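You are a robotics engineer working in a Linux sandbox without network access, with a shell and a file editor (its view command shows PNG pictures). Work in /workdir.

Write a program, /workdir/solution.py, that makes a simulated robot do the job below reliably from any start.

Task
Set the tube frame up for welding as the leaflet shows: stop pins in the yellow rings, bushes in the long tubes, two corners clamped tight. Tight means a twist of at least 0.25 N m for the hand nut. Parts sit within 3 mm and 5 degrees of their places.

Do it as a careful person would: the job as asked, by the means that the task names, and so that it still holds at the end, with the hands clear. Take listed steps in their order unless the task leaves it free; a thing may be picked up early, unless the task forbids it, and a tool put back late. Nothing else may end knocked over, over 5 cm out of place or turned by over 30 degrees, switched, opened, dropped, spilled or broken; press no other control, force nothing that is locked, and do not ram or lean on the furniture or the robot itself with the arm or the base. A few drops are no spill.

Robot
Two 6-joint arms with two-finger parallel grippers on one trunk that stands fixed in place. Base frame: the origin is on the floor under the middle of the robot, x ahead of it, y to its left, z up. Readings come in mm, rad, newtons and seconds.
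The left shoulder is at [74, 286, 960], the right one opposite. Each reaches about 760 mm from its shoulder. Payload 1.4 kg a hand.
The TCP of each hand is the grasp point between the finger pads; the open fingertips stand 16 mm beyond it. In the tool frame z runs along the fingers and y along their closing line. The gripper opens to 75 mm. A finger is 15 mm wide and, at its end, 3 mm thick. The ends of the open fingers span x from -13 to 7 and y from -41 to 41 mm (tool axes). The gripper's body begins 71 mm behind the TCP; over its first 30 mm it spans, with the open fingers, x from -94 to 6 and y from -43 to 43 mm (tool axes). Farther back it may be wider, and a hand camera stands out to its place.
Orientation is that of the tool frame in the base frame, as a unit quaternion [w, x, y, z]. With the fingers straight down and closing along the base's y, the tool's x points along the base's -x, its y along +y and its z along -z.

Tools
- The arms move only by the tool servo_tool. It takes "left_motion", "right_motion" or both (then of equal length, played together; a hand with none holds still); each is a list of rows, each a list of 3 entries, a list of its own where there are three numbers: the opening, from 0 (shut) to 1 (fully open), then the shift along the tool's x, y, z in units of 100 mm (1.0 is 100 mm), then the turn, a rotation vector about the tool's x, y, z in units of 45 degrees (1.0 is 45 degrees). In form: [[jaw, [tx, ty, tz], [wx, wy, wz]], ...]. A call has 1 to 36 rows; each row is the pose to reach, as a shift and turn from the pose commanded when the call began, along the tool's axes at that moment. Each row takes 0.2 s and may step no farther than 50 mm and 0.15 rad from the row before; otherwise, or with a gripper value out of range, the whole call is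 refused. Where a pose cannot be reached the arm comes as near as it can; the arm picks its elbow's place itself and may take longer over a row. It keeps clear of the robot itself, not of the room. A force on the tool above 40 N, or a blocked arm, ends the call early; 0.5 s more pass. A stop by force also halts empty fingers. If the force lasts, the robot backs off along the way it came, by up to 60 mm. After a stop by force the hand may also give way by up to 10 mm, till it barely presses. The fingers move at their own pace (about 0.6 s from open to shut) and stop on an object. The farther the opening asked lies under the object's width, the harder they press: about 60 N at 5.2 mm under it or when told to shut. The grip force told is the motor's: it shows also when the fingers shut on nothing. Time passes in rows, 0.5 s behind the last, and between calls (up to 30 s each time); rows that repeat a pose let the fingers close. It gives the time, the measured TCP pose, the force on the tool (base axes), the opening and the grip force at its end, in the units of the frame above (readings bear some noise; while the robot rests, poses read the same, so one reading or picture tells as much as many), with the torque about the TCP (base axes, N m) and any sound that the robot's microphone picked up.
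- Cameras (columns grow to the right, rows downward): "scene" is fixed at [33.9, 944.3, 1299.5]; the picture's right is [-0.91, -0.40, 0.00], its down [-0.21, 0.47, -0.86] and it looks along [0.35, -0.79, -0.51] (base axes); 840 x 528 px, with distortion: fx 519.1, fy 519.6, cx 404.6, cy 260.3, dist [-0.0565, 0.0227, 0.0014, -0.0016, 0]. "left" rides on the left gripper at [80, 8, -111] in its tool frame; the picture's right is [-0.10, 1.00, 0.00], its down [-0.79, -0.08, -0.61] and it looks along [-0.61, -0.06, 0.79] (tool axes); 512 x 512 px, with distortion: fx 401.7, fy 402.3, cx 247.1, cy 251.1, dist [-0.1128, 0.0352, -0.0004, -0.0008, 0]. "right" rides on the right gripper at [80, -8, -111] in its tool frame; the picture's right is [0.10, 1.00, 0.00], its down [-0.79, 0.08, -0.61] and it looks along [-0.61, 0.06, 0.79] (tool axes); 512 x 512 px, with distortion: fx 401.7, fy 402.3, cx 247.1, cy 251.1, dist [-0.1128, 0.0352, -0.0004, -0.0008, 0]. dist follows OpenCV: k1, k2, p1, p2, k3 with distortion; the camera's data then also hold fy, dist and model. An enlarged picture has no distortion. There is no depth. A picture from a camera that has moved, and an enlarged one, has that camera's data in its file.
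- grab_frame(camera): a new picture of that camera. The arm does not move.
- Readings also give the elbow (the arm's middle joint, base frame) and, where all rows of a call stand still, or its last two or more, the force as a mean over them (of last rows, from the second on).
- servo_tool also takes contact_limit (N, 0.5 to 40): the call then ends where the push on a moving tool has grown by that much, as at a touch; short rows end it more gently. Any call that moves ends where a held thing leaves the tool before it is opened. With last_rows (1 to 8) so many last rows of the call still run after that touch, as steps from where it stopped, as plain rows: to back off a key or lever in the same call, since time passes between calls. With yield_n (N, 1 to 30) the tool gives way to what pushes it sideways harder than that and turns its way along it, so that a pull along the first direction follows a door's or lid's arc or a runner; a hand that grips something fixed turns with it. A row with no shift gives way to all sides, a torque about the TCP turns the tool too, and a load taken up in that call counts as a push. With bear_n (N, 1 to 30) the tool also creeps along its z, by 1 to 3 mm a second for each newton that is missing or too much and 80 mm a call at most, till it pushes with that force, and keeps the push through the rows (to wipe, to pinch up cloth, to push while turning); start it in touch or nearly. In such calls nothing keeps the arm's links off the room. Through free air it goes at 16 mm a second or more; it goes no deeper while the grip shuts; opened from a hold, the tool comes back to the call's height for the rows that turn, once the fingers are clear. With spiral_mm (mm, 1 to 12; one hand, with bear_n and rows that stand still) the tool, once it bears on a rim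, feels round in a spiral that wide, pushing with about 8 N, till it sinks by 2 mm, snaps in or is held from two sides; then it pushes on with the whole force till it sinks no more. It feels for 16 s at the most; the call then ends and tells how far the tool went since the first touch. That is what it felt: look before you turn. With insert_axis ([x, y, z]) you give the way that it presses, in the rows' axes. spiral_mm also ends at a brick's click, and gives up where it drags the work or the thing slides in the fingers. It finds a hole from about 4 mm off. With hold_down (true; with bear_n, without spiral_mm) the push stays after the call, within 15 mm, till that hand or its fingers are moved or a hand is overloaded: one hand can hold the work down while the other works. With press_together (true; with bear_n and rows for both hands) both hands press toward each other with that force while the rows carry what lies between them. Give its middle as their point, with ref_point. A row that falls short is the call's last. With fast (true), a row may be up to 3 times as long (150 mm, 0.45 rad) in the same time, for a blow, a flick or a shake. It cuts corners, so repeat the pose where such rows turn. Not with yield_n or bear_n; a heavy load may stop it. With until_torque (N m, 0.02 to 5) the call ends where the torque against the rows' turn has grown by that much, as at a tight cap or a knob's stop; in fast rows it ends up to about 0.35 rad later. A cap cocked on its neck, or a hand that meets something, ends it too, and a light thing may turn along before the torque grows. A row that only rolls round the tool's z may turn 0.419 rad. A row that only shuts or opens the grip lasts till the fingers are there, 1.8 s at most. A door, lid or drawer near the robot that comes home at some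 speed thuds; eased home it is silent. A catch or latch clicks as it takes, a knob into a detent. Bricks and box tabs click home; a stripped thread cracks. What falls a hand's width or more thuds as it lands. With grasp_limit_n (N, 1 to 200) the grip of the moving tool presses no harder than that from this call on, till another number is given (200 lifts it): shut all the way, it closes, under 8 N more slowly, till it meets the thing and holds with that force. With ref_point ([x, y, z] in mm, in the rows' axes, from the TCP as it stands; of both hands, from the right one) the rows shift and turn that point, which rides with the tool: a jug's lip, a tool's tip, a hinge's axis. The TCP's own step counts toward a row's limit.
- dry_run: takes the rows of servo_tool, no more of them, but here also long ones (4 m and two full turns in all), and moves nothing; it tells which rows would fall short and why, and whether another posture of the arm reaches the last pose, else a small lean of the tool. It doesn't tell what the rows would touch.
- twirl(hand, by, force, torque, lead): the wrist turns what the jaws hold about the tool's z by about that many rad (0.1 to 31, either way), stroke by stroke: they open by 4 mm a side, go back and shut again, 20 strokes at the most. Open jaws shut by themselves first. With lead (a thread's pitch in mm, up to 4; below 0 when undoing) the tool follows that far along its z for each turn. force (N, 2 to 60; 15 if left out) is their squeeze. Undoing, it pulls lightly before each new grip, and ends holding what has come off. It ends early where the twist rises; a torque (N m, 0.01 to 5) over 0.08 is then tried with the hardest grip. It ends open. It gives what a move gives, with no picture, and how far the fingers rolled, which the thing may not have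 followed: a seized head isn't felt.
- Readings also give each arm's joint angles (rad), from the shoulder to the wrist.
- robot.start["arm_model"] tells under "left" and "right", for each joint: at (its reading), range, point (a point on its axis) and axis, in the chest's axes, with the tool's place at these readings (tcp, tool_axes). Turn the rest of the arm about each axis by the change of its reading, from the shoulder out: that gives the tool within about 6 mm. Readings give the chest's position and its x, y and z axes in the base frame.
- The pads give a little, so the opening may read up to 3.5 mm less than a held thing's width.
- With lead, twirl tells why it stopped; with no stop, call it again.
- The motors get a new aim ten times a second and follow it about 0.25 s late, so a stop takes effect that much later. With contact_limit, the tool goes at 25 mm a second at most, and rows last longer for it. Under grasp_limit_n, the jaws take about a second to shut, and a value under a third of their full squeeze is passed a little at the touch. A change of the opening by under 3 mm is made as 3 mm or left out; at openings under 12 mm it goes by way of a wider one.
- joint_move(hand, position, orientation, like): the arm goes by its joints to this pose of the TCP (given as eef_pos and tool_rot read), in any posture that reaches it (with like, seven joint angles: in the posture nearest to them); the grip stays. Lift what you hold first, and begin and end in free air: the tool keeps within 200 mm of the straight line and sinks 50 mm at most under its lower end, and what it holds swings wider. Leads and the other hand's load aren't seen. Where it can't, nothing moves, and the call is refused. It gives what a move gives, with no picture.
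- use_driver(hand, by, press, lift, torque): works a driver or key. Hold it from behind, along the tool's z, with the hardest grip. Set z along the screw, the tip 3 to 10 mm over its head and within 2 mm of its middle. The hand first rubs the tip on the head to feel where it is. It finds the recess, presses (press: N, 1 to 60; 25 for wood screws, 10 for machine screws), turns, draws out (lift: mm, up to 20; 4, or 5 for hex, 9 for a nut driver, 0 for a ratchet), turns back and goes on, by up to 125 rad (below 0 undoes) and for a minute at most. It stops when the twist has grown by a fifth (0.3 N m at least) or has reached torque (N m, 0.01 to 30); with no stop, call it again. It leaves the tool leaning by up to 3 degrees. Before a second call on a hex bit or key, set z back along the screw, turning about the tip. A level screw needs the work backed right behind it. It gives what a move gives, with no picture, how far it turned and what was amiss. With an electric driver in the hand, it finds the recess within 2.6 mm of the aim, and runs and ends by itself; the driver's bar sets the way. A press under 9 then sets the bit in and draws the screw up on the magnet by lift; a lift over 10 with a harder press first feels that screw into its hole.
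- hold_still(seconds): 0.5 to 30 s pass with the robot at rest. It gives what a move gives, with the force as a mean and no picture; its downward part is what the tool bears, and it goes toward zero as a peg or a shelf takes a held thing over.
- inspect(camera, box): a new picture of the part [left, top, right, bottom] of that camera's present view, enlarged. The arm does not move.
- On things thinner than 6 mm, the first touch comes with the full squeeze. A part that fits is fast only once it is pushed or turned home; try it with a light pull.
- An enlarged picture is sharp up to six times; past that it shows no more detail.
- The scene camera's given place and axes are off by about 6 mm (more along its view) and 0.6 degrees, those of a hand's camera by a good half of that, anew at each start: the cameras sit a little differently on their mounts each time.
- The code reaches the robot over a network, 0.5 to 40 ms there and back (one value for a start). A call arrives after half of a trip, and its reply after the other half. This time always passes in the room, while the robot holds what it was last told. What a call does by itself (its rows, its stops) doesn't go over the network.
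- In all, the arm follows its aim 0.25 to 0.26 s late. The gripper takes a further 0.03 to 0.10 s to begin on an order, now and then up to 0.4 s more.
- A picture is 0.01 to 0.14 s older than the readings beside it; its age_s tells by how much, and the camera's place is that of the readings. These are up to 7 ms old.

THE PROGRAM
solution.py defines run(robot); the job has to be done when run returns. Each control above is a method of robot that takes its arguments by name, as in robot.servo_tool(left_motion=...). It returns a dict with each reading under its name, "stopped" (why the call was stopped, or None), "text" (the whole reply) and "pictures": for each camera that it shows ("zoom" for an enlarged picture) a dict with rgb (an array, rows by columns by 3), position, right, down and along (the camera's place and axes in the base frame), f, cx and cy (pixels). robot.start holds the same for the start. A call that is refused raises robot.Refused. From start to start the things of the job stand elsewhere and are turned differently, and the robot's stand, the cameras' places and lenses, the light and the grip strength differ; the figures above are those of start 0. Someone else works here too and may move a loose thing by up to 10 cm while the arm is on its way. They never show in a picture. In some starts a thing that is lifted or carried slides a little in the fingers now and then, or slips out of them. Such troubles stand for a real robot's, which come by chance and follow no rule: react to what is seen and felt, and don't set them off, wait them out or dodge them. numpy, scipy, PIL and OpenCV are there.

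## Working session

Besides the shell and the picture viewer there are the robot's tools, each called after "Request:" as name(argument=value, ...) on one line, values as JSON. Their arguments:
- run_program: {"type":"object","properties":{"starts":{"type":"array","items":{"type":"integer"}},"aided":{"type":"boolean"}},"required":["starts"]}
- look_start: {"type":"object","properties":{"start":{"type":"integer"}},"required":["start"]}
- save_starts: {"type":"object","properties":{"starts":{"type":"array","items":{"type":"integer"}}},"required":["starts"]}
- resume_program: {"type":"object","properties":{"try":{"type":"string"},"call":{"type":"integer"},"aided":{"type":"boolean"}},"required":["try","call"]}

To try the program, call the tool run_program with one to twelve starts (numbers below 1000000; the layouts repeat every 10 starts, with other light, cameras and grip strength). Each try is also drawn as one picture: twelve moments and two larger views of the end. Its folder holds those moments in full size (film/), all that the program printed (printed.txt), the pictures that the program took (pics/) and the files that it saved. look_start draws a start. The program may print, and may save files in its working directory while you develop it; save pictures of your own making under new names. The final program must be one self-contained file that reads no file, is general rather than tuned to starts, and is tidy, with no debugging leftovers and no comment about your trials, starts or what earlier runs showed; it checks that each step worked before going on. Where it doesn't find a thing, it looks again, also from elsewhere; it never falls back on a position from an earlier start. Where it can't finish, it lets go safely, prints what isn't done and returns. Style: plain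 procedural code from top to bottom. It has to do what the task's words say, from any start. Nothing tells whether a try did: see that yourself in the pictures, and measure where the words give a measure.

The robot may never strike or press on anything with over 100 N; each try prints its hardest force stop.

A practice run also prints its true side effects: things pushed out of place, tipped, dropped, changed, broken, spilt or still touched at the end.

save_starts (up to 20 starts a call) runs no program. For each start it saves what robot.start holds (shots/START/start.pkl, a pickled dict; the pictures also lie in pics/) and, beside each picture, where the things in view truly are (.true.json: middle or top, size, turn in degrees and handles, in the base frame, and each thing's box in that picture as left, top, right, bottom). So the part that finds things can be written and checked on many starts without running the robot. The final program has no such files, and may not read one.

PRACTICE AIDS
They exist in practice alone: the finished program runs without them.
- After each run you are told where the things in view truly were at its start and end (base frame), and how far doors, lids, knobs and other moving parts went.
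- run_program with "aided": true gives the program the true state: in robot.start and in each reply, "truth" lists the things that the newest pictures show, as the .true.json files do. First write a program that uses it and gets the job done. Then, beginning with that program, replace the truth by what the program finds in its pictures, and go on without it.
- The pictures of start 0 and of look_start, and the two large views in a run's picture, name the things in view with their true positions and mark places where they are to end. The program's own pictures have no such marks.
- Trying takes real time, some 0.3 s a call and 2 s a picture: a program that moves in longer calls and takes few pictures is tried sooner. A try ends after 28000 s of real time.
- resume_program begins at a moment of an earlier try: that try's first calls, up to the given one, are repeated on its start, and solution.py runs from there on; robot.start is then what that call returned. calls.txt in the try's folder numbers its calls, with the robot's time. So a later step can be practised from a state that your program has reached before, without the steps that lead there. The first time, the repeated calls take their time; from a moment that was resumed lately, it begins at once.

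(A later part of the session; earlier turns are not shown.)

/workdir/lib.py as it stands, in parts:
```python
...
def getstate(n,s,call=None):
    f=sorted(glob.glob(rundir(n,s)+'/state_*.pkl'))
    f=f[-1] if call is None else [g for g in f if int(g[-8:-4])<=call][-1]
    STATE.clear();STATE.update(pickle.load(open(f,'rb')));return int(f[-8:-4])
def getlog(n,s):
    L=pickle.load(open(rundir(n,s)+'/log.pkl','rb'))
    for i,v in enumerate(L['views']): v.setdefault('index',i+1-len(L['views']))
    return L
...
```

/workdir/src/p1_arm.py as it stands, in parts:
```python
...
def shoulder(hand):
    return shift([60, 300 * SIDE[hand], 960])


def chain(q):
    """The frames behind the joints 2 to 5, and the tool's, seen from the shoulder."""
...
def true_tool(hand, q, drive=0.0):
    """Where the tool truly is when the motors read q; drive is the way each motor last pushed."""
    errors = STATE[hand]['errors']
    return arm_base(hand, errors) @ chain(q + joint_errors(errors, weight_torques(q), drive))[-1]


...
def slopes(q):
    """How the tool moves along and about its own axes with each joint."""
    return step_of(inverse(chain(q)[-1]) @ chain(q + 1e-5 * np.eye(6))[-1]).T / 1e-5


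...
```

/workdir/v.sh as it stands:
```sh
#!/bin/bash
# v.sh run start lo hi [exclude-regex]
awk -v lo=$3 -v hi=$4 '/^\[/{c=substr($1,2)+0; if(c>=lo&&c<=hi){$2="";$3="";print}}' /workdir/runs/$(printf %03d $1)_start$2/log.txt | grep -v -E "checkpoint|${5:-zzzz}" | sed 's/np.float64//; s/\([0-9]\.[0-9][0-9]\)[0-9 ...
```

```bash
cd /workdir; cat > t52.py <<'E'
from lib import *
for s in (21,23,24,27,28):
    getstate(18,s);L=getlog(18,s);A=[];B=[]
    for m in L['moves']:
        if m['stopped']: continue
        h=m['hand'];T=(shoulder(h)@chain(m['read'])[-1]);R=T[:3,:3];J=slopes(m['read'])
        w=np.r_[R.T@np.array(m['force'])/1000,R.T@np.array(m['torque'])]
        A.append(m['commands'][-1]-m['read']);B.append(J.T@w)
    A=np.array(A);B=np.array(B)
    print(s,[ '%.1f r%.2f'%(np.polyfit(A[:,j],B[:,j],1)[0],np.corrcoef(A[:,j],B[:,j])[0,1]) for j in range(6)])
    for k in ('pin','long tube','short tube','bar','nut',None):
        F=[m['force'][2] for m in L['moves'] if m['held']==k and len(m['commands'])>10]
        if F: print('   ',k,'%.1f'%np.median(F),end='')
    print()
E
python3 t52.py; grep -h -B3 -A3 "MISHAP" runs/018_*/log.txt | cut -c1-220 | head -70
```

```text
21 ['-20.6 r-0.27', '-10.4 r-0.23', '-47.8 r-0.48', '-2.0 r-0.03', '-3.1 r-0.17', '-4.2 r-0.37']
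    pin -1.1    long tube -5.4    short tube -3.7    bar -2.3    nut 4.0    None 0.0
23 ['-10.5 r-0.13', '-31.4 r-0.55', '-42.7 r-0.46', '-0.7 r-0.01', '-5.9 r-0.43', '-4.0 r-0.23']
    pin -1.2    long tube -4.7    short tube 2.5    None 0.2
24 ['-84.5 r-0.89', '-50.2 r-0.61', '-58.1 r-0.60', '-3.2 r-0.15', '-8.9 r-0.92', '-10.4 r-0.68']
    pin -1.2    long tube -3.5    short tube -2.8    bar -3.0    nut -0.3    None 0.0
27 ['-14.6 r-0.12', '-27.1 r-0.47', '-62.8 r-0.55', '4.2 r0.05', '-4.9 r-0.25', '-7.5 r-0.31']
    pin -1.2    None -0.1
28 ['-32.1 r-0.35', '-38.2 r-0.59', '-43.3 r-0.51', '2.6 r0.07', '-7.5 r-0.58', '-3.9 r-0.17']
    pin -0.8    long tube -4.8    short tube -1.7    None 0.0
[148 309s 58:10] checkpoint pin
[148 309s 58:11] MOVE pin [ -20.21 -316.26] [ -50. -150.] right 0.1 [0/0>0/0 gaps [8, 8]]
[150 314s 58:19] seen pin 0.05 [ 0. -0. -0.] [ 9.24 -0.37  0.01]
[150 314s 58:19] MISHAP a pin is not where it was
[164 346s 59:03] sight [-0.51 -0.32  0.37  0.07 -0.08 -0.01]
[171 365s 59:30] sight [ 0.73  0.05  0.16  0.02  0.12 -0.  ]
[171 365s 59:35] checkpoint pin
--
[669 1376s 20:59] checkpoint pin
[669 1376s 21:02] MOVE pin [-162.53 -643.31] [ -75. -475.] right 6.3 [-11/-9>-4/0 gaps [8, 8]]
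[672 1387s 21:19] seen pin 0.03 [ 0.   -0.19  0.  ] [10.78  7.65  0.1 ]
[672 1387s 21:19] MISHAP a pin is not where it was
[693 1429s 22:35] checkpoint pin
[699 1440s 22:56] sight [-1.1   0.5   0.11 -0.05 -0.08 -0.05]
[701 1444s 23:02] sight [-0.43  0.58  0.26  0.01 -0.03 -0.28]
--
[1721 3484s 24:02] sight [-0.6   0.39 -0.33 -0.03 -0.01  0.04]
[1721 3484s 24:02] grip 0.93 (0.9345254582786192, np.float64(0.7058823529411765)) [-0.12  0.13  0.23  0.09 -0.2  -0.06]
[1721 3484s 24:02]   MISS [0.88 0.13 0.  ] [ 2.07  0.2  -0.81]
[1722 3486s 24:08] MISHAP a bush would not go in
[1726 3493s 24:27] grip 0.7 (0.7090168793669763, np.float64(0.7058823529411765)) [-0.14 -0.11  0.3   0.12 -0.22 -0.07]
[1727 3495s 24:31]   trim [ 2.7   0.38 -1.3   0.  ] [ 0.11  0.19  0.67 -1.19 -0.09 -0.32]
[1728 3495s 24:33]   trim [ 0.8  -0.13  0.    0.  ] [ 0.08  0.19 -0.18 -0.58 -0.24 -0.35]
--
[117 263s 57:52] checkpoint pin
[117 263s 57:54] MOVE pin [-120.8  -308.45] [ -50. -150.] right 0.1 [0/0>0/0 gaps [8, 8]]
[120 278s 58:09] seen pin 0.04 [ 0. -0. -0.] [ -4.46 -10.12  -0.05]
[120 278s 58:09] MISHAP a pin is not where it was
[137 318s 59:10] sight [-0.01 -0.41  0.06  0.04  0.07  0.04]
[137 318s 59:16] checkpoint pin
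[137 318s 59:17] MOVE pin [-168.61 -321.65] [ -50. -150.] right 0.1 [0/0>0/0 gaps [8, 8]]
--
[306 572s 04:36] checkpoint bush
[306 572s 04:36] MOVE bush [ 275.87 -376.87] [-75.15  -0.8 ] right 4.5 [47/0>47/0 gaps [8, 8]]
[308 576s 04:40] seen bush 0.07 [-0. -0.  0.] [ 8.01 -0.63 -0.15]
[308 576s 04:40] MISHAP a bush is not where it was
[309 578s 04:42] REPLY right joints allow a turn about the tool's z of: [1.92, -2.094] | stops so far: 1, the hardest at 40 N | stopped in row 4 (right hand): the force on the tool passed its limit at 40 N (the readings 
[309 578s 04:42] Traceback (most recent call last):
  File "solution.py", line 1551, in set_all
--
[403 634s 05:35] sight [-0.63  0.91 -0.4  -0.02 -0.05 -0.04]
[403 634s 05:35] grip 0.47 (0.6505377459342477, np.float64(0.5925925925925926)) [ 0.75  1.56 -0.24 -0.28  1.97  0.13]
[403 634s 05:35]   MISS [ 1.11 -1.95 -0.  ] [ 1.47 -6.23 11.93]
[404 636s 05:37] MISHAP a pin would not go in
[408 642s 05:46] sight [-1.06  0.75  0.42 -0.19 -0.09 -0.02]
[408 642s 05:46] grip 0.26 (1.0, np.float64(0.5625)) [-13.21  -1.52   5.9   -0.01 -24.21   0.  ]
[409 646s 05:51]   trim [ 2.11 -1.69  0.   -0.  ] [ 0.35 -0.86 -0.68  0.23  0.88  0.63]
--
[520 765s 08:34] sight [-1.64  0.09 -0.91  0.04 -0.07 -0.21]
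[520 765s 08:34] grip 0.61 (0.7318321629545983, np.float64(0.6037735849056604)) [ 1.46 -0.34 -0.73 -0.06  2.04 -0.  ]
[520 765s 08:34]   MISS [-0.2  -1.98  0.  ] [-0.06 -6.06 11.34]
[521 766s 08:36] MISHAP a pin would not go in
[525 772s 08:45] sight [-1.17 -0.28 -1.14  0.04 -0.05 -0.08]
[525 772s 08:45] grip 0.29 (1.0, np.float64(0.5510204081632653)) [-12.52  -0.44   4.9    0.03 -21.25  -0.01]
[526 776s 08:50]   trim [ 0.45 -3.09 -1.4  -0.  ] [ 0.19 -1.11  0.23 -0.42  1.18  0.31]
--
[1333 2284s 48:57]   pushed [ 7.4  -3.28 -0.51 -0.3  -2.3  -1.14] [-0.08  1.07  1.59 -0.26  0.15 -0.15]
[1334 2284s 48:58] grip 0.63 (0.6488223246770488, np.float64(0.6835443037974683)) [ 0.    0.21 -0.21 -0.07  0.58  0.06]
[1334 2284s 48:58]   MISS [-2.24 -2.01  0.  ] [-2.74 -3.35  0.45]
[1335 2286s 49:01] MISHAP a nut would not go in
[1340 2299s 49:23] grip 0.74 (0.7291587506505811, np.float64(0.675)) [ 0.16 -0.16 -0.12  0.   -0.61 -0.05]
[1341 2300s 49:26]   trim [ 2.52 -0.48  0.   -0.  ] [-0.18  0.31 -0.11 -0.03 -0.24  0.25]
[1342 2301s 49:28]   trim [ 1.39 -0.75  0.   -0.  ] [-0.24  0.24  0.04 -0.68 -0.26  0.07]
--
[1448 2428s 54:28]   pushed [ 6.16 -5.84  1.47  1.03 -1.3  -0.54] [-0.04  1.26  1.62 -0.75  0.38 -0.24]
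[1449 2428s 54:29] grip 0.58 (0.5744889734348622, np.float64(0.6875)) [-0.22  0.09  0.27 -0.03 -0.11  0.01]
[1449 2428s 54:29]   MISS [1.48 1.39 0.  ] [ 0.77 -0.38  0.66]
[1450 2431s 54:35] MISHAP a nut would not go in
[1455 2443s 55:01] grip 0.65 (0.7257338345973544, np.float64(0.7)) [ 0.33 -0.1  -0.21  0.04 -1.61 -0.04]
[1456 2445s 55:05]   trim [-0.88 -0.93  0.    0.  ] [-0.46  0.32  0.04 -0.37 -0.23 -0.3 ]
```

```bash
cd /workdir; grep -h "REPLY" runs/018_*/log.txt | sed 's/[a-z]* joints allow a turn[^|]*//g; s/stops so far[^|]*//' | grep -v -i "twist\|torque against" | cut -c1-260 | head -30; cat > t53.py <<'E'
from lib import *
for s in (21,23,24,25,27,28):
    getstate(18,s);M=getlog(18,s)['moves']
    for i,m in enumerate(M):
        if m['stopped'] and 'force' not in m['stopped'] and 'torque' not in m['stopped'] and 'twist' not in m['stopped']:
            print(s,m['stopped'][:150])
            for x in M[i-3:i+1]: print('    ',x['call'],x['held'],x['t'],len(x['commands']),round(x['width'],1),true_tool(x['hand'],x['read'])[:3,3])
E
python3 t53.py
```

```text
[2007 4025s 39:17] REPLY | stopped in row 6 (right hand): the torque grew by the amount asked; the commanded pose is now the measured one
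[2093 4256s 44:13] REPLY | stopped in row 11 (right hand): the torque grew by the amount asked; the commanded pose is now the measured one
[309 578s 04:42] REPLY | | stopped in row 4 (right hand): the force on the tool passed its limit at 40 N (the readings are from after the stop); the commanded pose is now the measured one
[1832 2913s 19:53] REPLY | stopped in row 3 (right hand): the held thing left the tool; the commanded pose is now the measured one
[336 598s 04:39] REPLY | stopped in row 4 (left hand): the held thing left the tool; the commanded pose is now the measured one
[490 842s 10:12] REPLY right hand out of reach, approached as far as the arm can: row 1 (row 1: joint 4 at its end (1 is at the shoulder); short by 4.0 mm and 0.017 rad) | 
[587 962s 12:58] REPLY right hand out of reach, approached as far as the arm can: row 1 (row 1: joint 4 at its end (1 is at the shoulder); short by 5.0 mm and 0.017 rad) | 
[302 509s 03:07] REPLY | | stopped in row 17 (right hand): the force on the tool passed its limit at 40 N (the readings are from after the stop); the commanded pose is now the measured one
[130 292s 58:03] REPLY | stopped in row 6 (right hand): the held thing left the tool; the commanded pose is now the measured one
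[1061 1886s 37:35] REPLY | | stopped in row 11 (right hand): the force on the tool passed its limit at 40 N (the readings are from after the stop); the commanded pose is now the measured one
[1062 1888s 37:38] REPLY | | stopped in row 9 (right hand): the force on the tool passed its limit at 40 N (the readings are from after the stop); the commanded pose is now the measured one
24 stopped in row 3 (right hand): the held thing left the tool; the commanded pose is now the measured one
     1829 nut 2904.8 2 39.0 [ 46.51 -97.96  83.98]
     1830 nut 2906.8 7 39.0 [ 46.77 -98.42  87.37]
     1831 nut 2912.0 22 39.8 [  45.38 -121.24   89.17]
     1832 nut 2913.1 22 0.0 [  15.57 -278.63   80.1 ]
25 stopped in row 4 (left hand): the held thing left the tool; the commanded pose is now the measured one
     333 None 593.2 1 40.7 [-122.43  384.93  -13.39]
     334 None 594.3 2 24.8 [-123.07  383.95  -14.03]
     335 short tube 596.3 7 24.8 [-126.8   382.01   23.94]
     336 short tube 598.1 23 0.0 [-77.42 353.81  42.54]
28 stopped in row 6 (right hand): the held thing left the tool; the commanded pose is now the measured one
     127 None 288.9 6 40.0 [-166.35 -273.83    4.61]
     128 None 289.6 1 40.0 [-165.94 -275.48    3.49]
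     129 None 290.7 2 22.8 [-166.14 -275.2     3.67]
     130 pin 292.3 7 0.0 [-167.35 -275.18   41.09]
```

```bash
cd /workdir; grep -h -n "MOVE nut" runs/018_start2[14]/log.txt | cut -c1-150; ./v.sh 18 24 1265 1320 'trim|sight' 150; echo; awk '/MOVE nut/{f=1} f' runs/018_start21/log.txt | grep -v "trim\|sight\|checkpoint" | cut -c1-170 | head -60
```

```text
684:[1854 3689s 31:37] MOVE nut [-149.57 -196.1 ] [  50. -100.] right 0.1 [0/0>0/0 gaps [8, 8]]
704:[1875 3727s 32:34] MOVE nut [-154.41 -268.37] [-50. 100.] right 0.2 [0/0>0/0 gaps [8, 8]]
734:[1242 2171s 44:08] MOVE nut [-114.16 -478.24] [  50. -100.] right 3.7 [37/0>38/0 gaps [8, 8]]
833:[1347 2307s 49:40] MOVE nut [-114.77 -484.4 ] [  50. -100.] right 3.7 [37/0>38/0 gaps [8, 8]]
940:[1462 2452s 55:21] MOVE nut [-115.41 -482.93] [  50. -100.] right 3.7 [38/0>38/0 gaps [8, 8]]
1049:[1578 2594s 01:15] MOVE nut [-117.66 -488.61] [  50. -100.] right 3.7 [37/0>38/0 gaps [8, 8]]
1165:[1703 2750s 09:02] MOVE nut [-118.76 -494.2 ] [  50. -100.] right 3.7 [38/0>38/0 gaps [8, 8]]
[1266 dip [ 1.23 -1.57 7.55] [-0.34 -0.12 -0.95 1.13 0.91 -0.26] [ 0.13 1.15 -0.12 0.28 -0.44 0.02]
[1267 pushed [-0.32 -0.13 -1.41 0.87 0.46 -0.19] [ 0.26 1.21 1.83 -2.28 0.05 0.02]
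[1268 grip 0.56 (0.59, (0.70)) [ 0.07 0.02 0.13 -0.1 0.37 0.07]
[1268 MISS [-1.13 -3.08 0. ] [ 0.35 0.63 -1.48]
[1272 dip [ 1.33 -1.44 6.34] [ 1.98 -0.1 1.28 0.74 0.36 -0.23] [ 0.06 1.46 0.2 0.05 0.08 -0.17]
[1273 pushed [ 7.7 -4.57 1.39 1.55 -1.02 -1.05] [ 0.05 1.32 1.7 -0.28 0.21 -0.18]
[1274 grip 0.59 (0.58, (0.69)) [-0.26 0.04 0.21 0.04 0.61 -0.02]
[1274 MISS [ 9.94 11.61 0. ] [8.5 8.03 1.32]
[1281 dip [ 0.82 -1.24 7.31] [ 1.25 -1.61 1.16 -0.33 -0.65 -0.13] [-0.03 1.3 -0.12 0.24 -0.22 -0.25]
[1282 pushed [ 5.04 -3.55 -0.76 -0.42 -2.22 -0.58] [ 0.1 1.17 1.1 -0.45 0.8 -0.25]
[1283 grip 0.5 (0.52, (0.69)) [ 0.19 -0.06 -0.28 -0.02 -1.39 0.05]
[1283 MISS [-0.22 -2.95 0. ] [ 0.54 -0.89 -0.69]
[1288 dip [ 1.33 -0.82 7.18] [ 1.4 -0.07 0.85 0.26 0.04 -0.94] [ 0.17 1.35 -0.1 0.13 0.18 -0.06]
[1289 pushed [ 3.66 -3.14 -0.63 0.75 -0.51 -1.17] [ 0.21 1.08 1.91 -1.42 0.16 -0.14]
[1290 grip 0.57 (0.60, (0.67)) [ 0.48 -0.17 -0.31 0.1 -1.05 -0.13]
[1290 MISS [-0.83 -2.17 0. ] [-0.19 -0.53 -0.62]
[1295 dip [ 0.84 -1.39 7.71] [ 1.45 -3.41 -0.15 0.75 -0.08 -1.14] [ 0.19 1.02 0.22 0.35 -0.06 -0.04]
[1296 pushed [ 2.15 -3. -0.41 0.77 -0.11 -0.96] [ 0.14 0.95 2.13 -2.6 -0.09 -0.26]
[1297 grip 0.63 (0.68, (0.66)) [ 0.61 -0.16 -0.63 0.06 -0.94 -0.1 ]
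[1297 MISS [-0.86 -1.96 -0. ] [-0.56 -1.19 -0.3 ]
[1305 dip [ 1.21 -0.94 7.68] [ 1.13 -2.34 0.97 0.57 -0.2 -1.04] [ 0.13 0.96 0.19 -0.44 0.22 -0.17]
[1306 pushed [ 0.72 -3.57 -0.72 0.7 -0.3 -1.05] [ 0.22 0.87 1.81 -2.18 0.24 -0.13]
[1307 grip 0.66 (0.66, (0.67)) [ 0.76 -0.12 -1. -0.03 1.11 0.03]
[1307 MISS [-1.06 -3.94 0. ] [-0.68 -2.98 -0.37]
[1313 dip [ 1.52 -2.13 7.62] [ 1.71 -2.17 2.13 0.9 -0.81 -0.1 ] [ 0.04 1.41 0.17 0.25 -0.21 -0.14]
[1314 pushed [ 9.19 -5.64 2.48 1.56 -2.53 -1.17] [-0.03 1.27 1.47 0.13 0.1 -0.14]
[1315 grip 0.71 (0.71, (0.67)) [-0.22 0.17 0.19 -0.06 0.15 0.01]
[1315 MISS [ 8.72 14.85 0. ] [5.35 6.5 2.84]

[1854 3689s 31:37] MOVE nut [-149.57 -196.1 ] [  50. -100.] right 0.1 [0/0>0/0 gaps [8, 8]]
[1856 3692s 31:42] seen nut 0.95 [-0.   0.   0.1] [ 1.12 -1.33 -0.92]
[1859 3698s 31:49] closed 38.3 [-0.68 -0.11 -0.57 -0.08  0.06 -0.15]
[1862 3704s 31:58] grip 0.75 (0.8853376556054632, np.float64(0.5714285714285714)) [-1.34  0.51  1.18  0.05  2.19 -0.03]
[1866 3709s 32:05]   dip [ 0.09 -1.7   5.9 ] [-0.02  0.46 -4.16 -0.82  0.32 -0.15] [-0.03  1.31  0.07 -0.02  0.31  0.25]
[1867 3710s 32:07]   pushed [-0.01  0.45 -4.16 -0.82  0.32 -0.15] [-0.03  1.31  0.07 -0.11  0.31  0.25]
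[1868 3710s 32:08] grip 0.96 (0.9614085840474632, np.float64(0.5657894736842105)) [-0.17  0.07  0.07 -0.06 -1.04 -0.  ]
[1868 3710s 32:08]   MISS [-0.64 -1.    0.  ] [-0.27  1.68 -4.  ]
[1870 3721s 32:25]   started -190.0 [ 0.09 -2.64 -1.41] [ 0.41  0.2   0.81 -1.55 -0.11  0.48] [0.02 0.63 0.02]
[1871 3723s 32:28]   pulled [ 0.53 -1.3   0.79  0.36 -0.19  0.32] [ 0.38 -1.7  -1.67  1.91 -0.15  0.13]
[1875 3727s 32:34] PUT nut 0.86 [ 0.   -0.    1.36] [-0.08 -0.22 -2.16]
[1875 3727s 32:34] MOVE nut [-154.41 -268.37] [-50. 100.] right 0.2 [0/0>0/0 gaps [8, 8]]
[1878 3734s 32:43] seen nut 0.95 [-0.    0.   -0.18] [ 0.84 -1.75 -1.09]
[1883 3740s 32:50] closed 38.3 [-0.52  1.28 -1.16 -0.28  0.04 -0.27]
[1886 3748s 33:01] grip 0.55 (0.8946550342126028, np.float64(0.5657894736842105)) [-1.79  0.44  1.73  0.16  1.6  -0.26]
[1890 3753s 33:08]   dip [ 0.14 -1.38  5.12] [ 1.85  1.13 -5.63 -1.03 -0.63 -0.68] [-0.11  1.27 -0.53  0.24  0.63  0.  ]
[1891 3754s 33:09]   pushed [ 2.08  0.9  -5.46 -0.98 -0.59 -0.72] [-0.16  1.29 -0.52  0.23  0.59 -0.02]
[1892 3754s 33:10] grip 0.82 (0.8593240750945036, np.float64(0.5714285714285714)) [-0.52  0.2   0.99  0.02  0.71 -0.09]
[1892 3754s 33:10]   MISS [ 1.31 -1.44  0.  ] [-2.16  1.19 -6.38]
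[1898 3761s 33:20]   dip [-0.21 -2.74  7.69] [ 0.81  0.85 -5.37 -1.33 -0.91  1.14] [-0.03  1.21 -0.44  0.23  0.29 -0.28]
[1899 3763s 33:22]   pushed [ 0.81  0.84 -5.32 -1.32 -0.91  1.14] [-0.03  1.22 -0.44  0.18  0.29 -0.28]
[1900 3763s 33:23] grip 0.84 (0.8445275239022263, np.float64(0.5714285714285714)) [-0.07 -0.18  0.07  0.07 -0.08 -0.16]
[1900 3763s 33:23]   MISS [ 1.49 -1.32  0.  ] [-1.91  1.4  -6.31]
[1905 3769s 33:33]   dip [-0.62 -2.87  7.67] [-0.56  0.85 -5.44 -1.16 -0.89  0.87] [-0.01  1.21 -0.26  0.13  0.36 -0.04]
[1906 3770s 33:35]   pushed [-0.48  0.95 -5.23 -1.14 -0.9   0.87] [-0.02  1.27 -0.3   0.08  0.36 -0.04]
[1907 3770s 33:36] grip 0.85 (0.8489040475315597, np.float64(0.5714285714285714)) [-0.07  0.11  0.2  -0.   -0.31 -0.1 ]
[1907 3770s 33:36]   MISS [ 1.27 -1.52  0.  ] [-2.19  1.23 -6.39]
[1915 3779s 33:50]   dip [-0.46 -2.12  7.02] [-0.67  1.29 -5.34 -2.13  0.84  0.09] [ 0.01  1.01 -0.27  0.46 -0.15 -0.38]
[1916 3780s 33:52]   pushed [-0.62  1.25 -5.35 -2.12  0.76  0.12] [ 0.03  1.01 -0.27  0.4  -0.08 -0.38]
[1917 3780s 33:53] grip 0.87 (0.8548691559394223, np.float64(0.5657894736842105)) [ 0.34 -0.17 -0.47  0.05 -0.55 -0.03]
[1917 3780s 33:53]   MISS [ 0.39 -0.48  0.  ] [-2.78  1.83 -6.  ]
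[1919 3791s 34:06]   started -190.0 [ 5.12 -4.45 -0.73] [ 0.09  0.14  1.34 -2.25 -1.39  0.17] [-0.93  1.03  0.01]
[1920 3793s 34:09]   pulled [-0.84 -1.39  0.62  0.4   0.03  0.79] [ 0.01 -1.52 -2.25  2.32 -1.4  -0.66]
[1924 3797s 34:15] PUT nut 0.78 [-0.    0.    0.88] [-0.17  0.14 -2.58]
[1926 3800s 34:19] NUT right 80.0 -105.0 (0.9085068479591658, np.float64(1.0)) [  50.63 -100.2    70.52] 72.84 58.71
[1930 3815s 34:37]   stroke 38.3 169.56 False [ 0.27 -0.46 -0.28  0.12  0.77  1.55] [-0.06 -0.29  0.1 ] [-0.01 -1.38 -0.31]
[1937 3832s 34:58]   stroke 38.3 180.51 False [ 0.2  -0.6  -0.19  0.19  0.65  1.64] [-0.15 -0.8   0.07] [ 0.71  1.3  -0.23]
[1944 3850s 35:20]   stroke 38.3 180.87 False [ 0.08 -0.79  0.01  0.04  0.42  1.95] [-0.13 -1.03  0.03] [ 0.56  0.72 -0.98]
[1950 3867s 35:45]   stroke 38.3 181.23 False [ 0.17 -0.75 -0.02  0.06  0.73  1.63] [-0.14 -0.67  0.06] [ 0.92  1.08 -0.59]
[1956 3881s 36:02] NUT right 80.0 -105.0 (0.8664003922014546, np.float64(1.0)) [  50.47 -100.08   67.59] 67.57 1.16
[1960 3897s 36:20]   stroke 38.3 182.32 False [ 0.06 -0.55 -0.15  0.09  0.64  1.22] [-0.19 -0.47  0.08] [ 0.03  0.39 -0.02]
[1967 3915s 36:43]   stroke 38.3 180.46 False [-0.01 -0.81  0.15 -0.13  0.3   1.46] [-0.12 -1.06  0.05] [ 0.39  1.96 -0.18]
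[1974 3933s 37:07]   stroke 38.3 180.82 False [ 0.06 -0.55 -0.31  0.31  0.72  1.22] [-0.13 -0.51  0.04] [-0.    0.59 -0.58]
[1980 3950s 37:32]   stroke 38.3 180.43 False [-0.04 -0.95  0.25 -0.15  0.77  1.62] [-0.14 -1.11  0.02] [ 0.53  2.36 -0.62]
[1986 3964s 37:50] NUT right 80.0 -105.0 (0.8933324347595082, np.float64(1.0)) [  50.39 -100.11   65.09] 64.59 1.49
[1990 3979s 38:10]   stroke 38.3 182.9 False [ 0.02 -0.44 -0.04 -0.14  0.31  1.23] [-0.08 -0.48  0.04] [-0.14  0.13  0.77]
[1996 3996s 38:34]   stroke 38.3 180.39 False [ 0.07 -0.78 -0.17  0.19  0.57  1.32] [-0.19 -0.83  0.05] [-0.04  2.19 -1.17]
[2002 4013s 38:59]   stroke 38.3 180.94 False [ 0.08 -0.9   0.12  0.11  0.84  2.1 ] [-0.1  -0.7   0.02] [ 0.49  1.35 -0.93]
[2007 4025s 39:17] REPLY right joints allow a turn about the tool's z of: [2.793, -1.222] | stopped in row 6 (right hand): the torque grew by the amount asked; the comman
[2007 4025s 39:17]   stroke 38.3 181.42 True [0. 0. 0. 0. 0. 0.] [-0.17 -0.06 -0.06] [-1.47 -1.29 -0.44]
[2008 4026s 39:20]   twist 3 -0.29 [-0.21  0.74 -0.83 -0.06 -0.1   2.85] [-0.22 -0.5   0.39]
[2009 4028s 39:22]   twist 6 -1.42 [-0.47  0.63 -0.72 -0.4  -0.45  4.43] [-0.18 -0.45  0.67]
[2010 4029s 39:25]   twist 9 -4.24 [-0.55  0.43 -0.57 -0.86 -0.75  4.53] [-0.05 -0.38  0.73]
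[2015 4036s 39:36] NUT right 110.0 -75.0 (0.9950192821203808, np.float64(1.0)) [-49.68 100.1   71.76] 72.42 0.08
[2019 4048s 39:51]   stroke 38.3 139.84 False [ 0.14 -0.84  0.03 -0.02 -0.28  1.21] [-0.26  0.08  0.06] [ 0.9  -1.43 -1.26]
[2025 4064s 40:11]   stroke 38.3 179.64 False [ 0.03 -0.6   0.09 -0.29 -0.09  0.72] [-0.35  0.27  0.05] [ 0.89 -1.59  0.01]
[2031 4081s 40:32]   stroke 38.3 179.93 False [ 0.01 -0.59  0.11 -0.34 -0.08  0.61] [-0.35  0.31  0.05] [ 0.81 -1.47  0.12]
[2037 4099s 40:53]   stroke 38.3 179.75 False [ 0.19 -0.61 -0.11 -0.01  0.13  0.89] [-0.36  0.28  0.05] [ 1.09 -2.18 -0.7 ]
[2043 4113s 41:09] NUT right 110.0 -75.0 (0.9634605016698395, np.float64(1.0)) [-49.77 100.13  68.97] 68.92 0.88
[2048 4130s 41:27]   stroke 38.3 180.64 False [ 0.15 -0.51 -0.07 -0.27  0.22  1.15] [-0.11  0.    0.06] [ 0.69 -2.15 -0.21]
```

```bash
cd /workdir; for k in pin "long tube" "short tube" bush bar washer nut; do echo "$k seen:" $(grep -h "seen $k" runs/018_*/log.txt | sed "s/.*seen $k //" | cut -d' ' -f1 | sort | tr '\n' ' '); echo "$k PUT:" $(grep -h "PUT $k" runs/018_*/log.txt | sed "s/.*PUT $k //" | cut -d' ' -f1 | sort| tr '\n' ' '); done
```

```text
pin seen: 0.03 0.04 0.05 0.17 0.43 0.44 0.68 0.75 0.76 0.78 0.79 0.8 0.8 0.81 0.81 0.83 0.83 0.84 0.85 0.85 0.85 0.86 0.86 0.87 0.87 0.87 0.88 0.89 0.9 0.9 0.91 0.93 0.93 0.93 0.93 0.94 0.94 0.94 0.94 0.94 0.95 0.95 0.95 0.96 0.96 0.96 0.96 0.96 0.96 0.96
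pin PUT: 0.19 0.47 0.49 0.56 0.6 0.63 0.63 0.65 0.66 0.67 0.71 0.71 0.74 0.75 0.75 0.76 0.77 0.79 0.8 0.8 0.81 0.81 0.82 0.82 0.82 0.83 0.84 0.85 0.85 0.85 0.86 0.86 0.86 0.87 0.87 0.88 0.89 0.89 0.91 0.92 0.93 0.94 0.94 0.95
long tube seen: 0.93 0.93 0.93 0.94 0.94 0.94 0.94 0.94 0.94 0.95
long tube PUT: 0.93 0.93 0.93 0.93 0.94 0.94 0.94 0.95 0.95 0.95
short tube seen: 0.92 0.92 0.93 0.94 0.95 0.95 0.95 0.95 0.95 0.95 0.95 0.95
short tube PUT: 0.42 0.46 0.48 0.87 0.91 0.94 0.94 0.94 0.94 0.95 0.95
bush seen: 0.07 0.45 0.9 0.93 0.94 0.94 0.96 0.96 0.96 0.96
bush PUT: 0.89 0.89 0.9 0.91 0.93 0.94 0.94 0.96
bar seen: 0.83 0.95 0.96 0.96 0.96 0.96
bar PUT: 0.74 0.82 0.84 0.86 0.86 0.94
washer seen: 0.88 0.93 0.94 0.96 0.96
washer PUT: 0.43 0.46 0.53 0.61
nut seen: 0.82 0.82 0.83 0.83 0.83 0.95 0.95
nut PUT: 0.78 0.8 0.8 0.82 0.83 0.86
```

```bash
cd /workdir; grep -n -B16 "PUT pin 0.19" runs/018_*/log.txt | grep -v "trim\|checkp" | cut -d']' -f2- | cut -c1-170; cat t46.py t47.py | head -70
```

```text
 seen pin 0.76 [ 0. -0. -0.] [-2.66  2.84  0.02]
 closed 22.8 [ 0.12  0.5   0.1  -0.18  0.92 -0.29]
 sight [-0.48 -1.06  0.42  0.07 -0.06  0.04]
 grip 0.41 (0.8896301966459392, np.float64(0.6226415094339622)) [-5.15  1.34  6.47 -0.35 17.72 -0.03]
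   dip [-9.65 28.92 20.34] [-4.02 10.   -6.59 -1.37  0.44  0.27] [ 0.15  2.02 -1.84  6.48 -0.02  0.01]
   pushed [-6.13 23.14 12.46 -3.75  1.23  0.6 ] [0.31 1.69 3.08 0.37 0.01 0.11]
   seated [-7.98 22.27 11.9  -3.87  1.27  0.65] [ 0.14  2.57  1.22 -1.45  0.01 -0.1 ]
 PUT pin 0.19 [-0. -0. -0.] [10.56 -0.04 -0.04]
from lib import *
import re
def cases(n,s):
    L=getlog(n,s); lines=open(rundir(n,s)+'/log.txt').read().split('\n'); out=[]; cur=None
    for l in lines:
        m=re.match(r'\[(\d+) \S+ \S+\] +(\S+) (.*)',l)
        if not m: continue
        c,tag,rest=int(m[1]),m[2],m[3]
        if tag=='MOVE': cur=dict(s=s,move=c,kind=rest.split(' [')[0],xy=np.array(rest.split('[')[1].split(']')[0].split(),float),grips=[],hand='left' if ' left ' in rest else 'right',desc=rest.split('] ')[-1][:22]); out.append(cur)
        elif cur and tag=='seen': cur['seen']=c
        elif cur and tag=='closed': cur['closed']=c
        elif cur and tag=='grip': cur['grips'].append(c)
    return L,[o for o in out if o['grips'] and 'closed' in o]
D=[]
for s in (21,23,24,25,27,28):
    L,C=cases(18,s)
    for o in C:
        getstate(18,s,o['move']); k=o['kind']; hand=o['hand']
        thing=min([t for t in STATE['things'] if t['kind']==k],key=lambda t:length(t['T'][:2,3]-o['xy']))
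        lv=[v for v in L['views'] if v['call']==o['seen']][0]; v=getview(18,s,lv); v['camera']=v['logged']
        H=height_map(STATE['things'],[thing]); sc,T=locate([v],k,[(0,thing['T'])],9,H)
        mv=[m for m in L['moves'] if m['call']==o['closed']][0]
        tool=true_tool(hand,mv['read'],np.tanh((mv['commands'][-1]-mv['read'])/.003))
        g=inverse(tool)@as_arm_sees(v)@T
        if SHAPES[k]['period']==0 and abs(T[2,2])>.9: g=g@spin(Z,np.arctan2(-g[1,0],g[1,1]))
        if k=='nut': g=max([g@spin(Z,a*60*DEG) for a in range(6)],key=lambda a:a[1,1])
        g=centred(k,g); W=[]
        for c in o['grips'][:3]:
            w=getview(18,s,[x for x in L['views'] if x['call']==c][0]); w['camera']=w['logged']; w['rgb']=w['rgb'].astype(np.uint8); W.append(w)
        D.append(dict(o,grip=g,views=W,mount=mount(hand),score=sc,things=[t for t in STATE['things'] if t is not thing],floor=STATE['floor']))
pickle.dump(D,open('/tmp/held.pkl','wb')); print(len(D), sorted(round(d['score'],2) for d in D if d['kind']=='pin'))
from lib import *
D=pickle.load(open('/tmp/held.pkl','rb')); ims=[]
for d in D:
    if d['kind'] not in sys.argv[1:]: continue
    STATE['floor']=d['floor']; H=height_map(d['things']); k=d['kind']; line=''
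    for j,v in enumerate(d['views']):
        v['rgb']=v['rgb'].astype(np.float32); tool=v['camera']@inverse(d['mount']); T=tool@d['grip']; fr=tool@shift(PAD)
        fit=refine(v,k,T,fr,[1,.25,1,.002,.004,.003],H,(5,3,2,2)); e=step_of(inverse(fr)@fit@inverse(T)@fr)/[1,1,1,DEG,DEG,DEG]
        line+=' | %.2f>%.2f %s'%(match(v,k,T,H)[0],match(v,k,fit,H)[0],np.array2string(e[[0,1,2,4]],precision=1))
        if j==0 and (match(v,k,fit,H)[0]<.6 or length(e[:3])>2 or k!='pin'):
            im=crop(v,k,fit,H,size=200,mm=30); cv2.putText(im,'%d/%d'%(d['s'],d['move']),(2,12),0,.45,(255,255,0)); ims.append(im)
    print(d['s'],d['move'],k,line.replace('  ',' '))
if ims: cv2.imwrite('/tmp/m.png',tile(ims,6))
```

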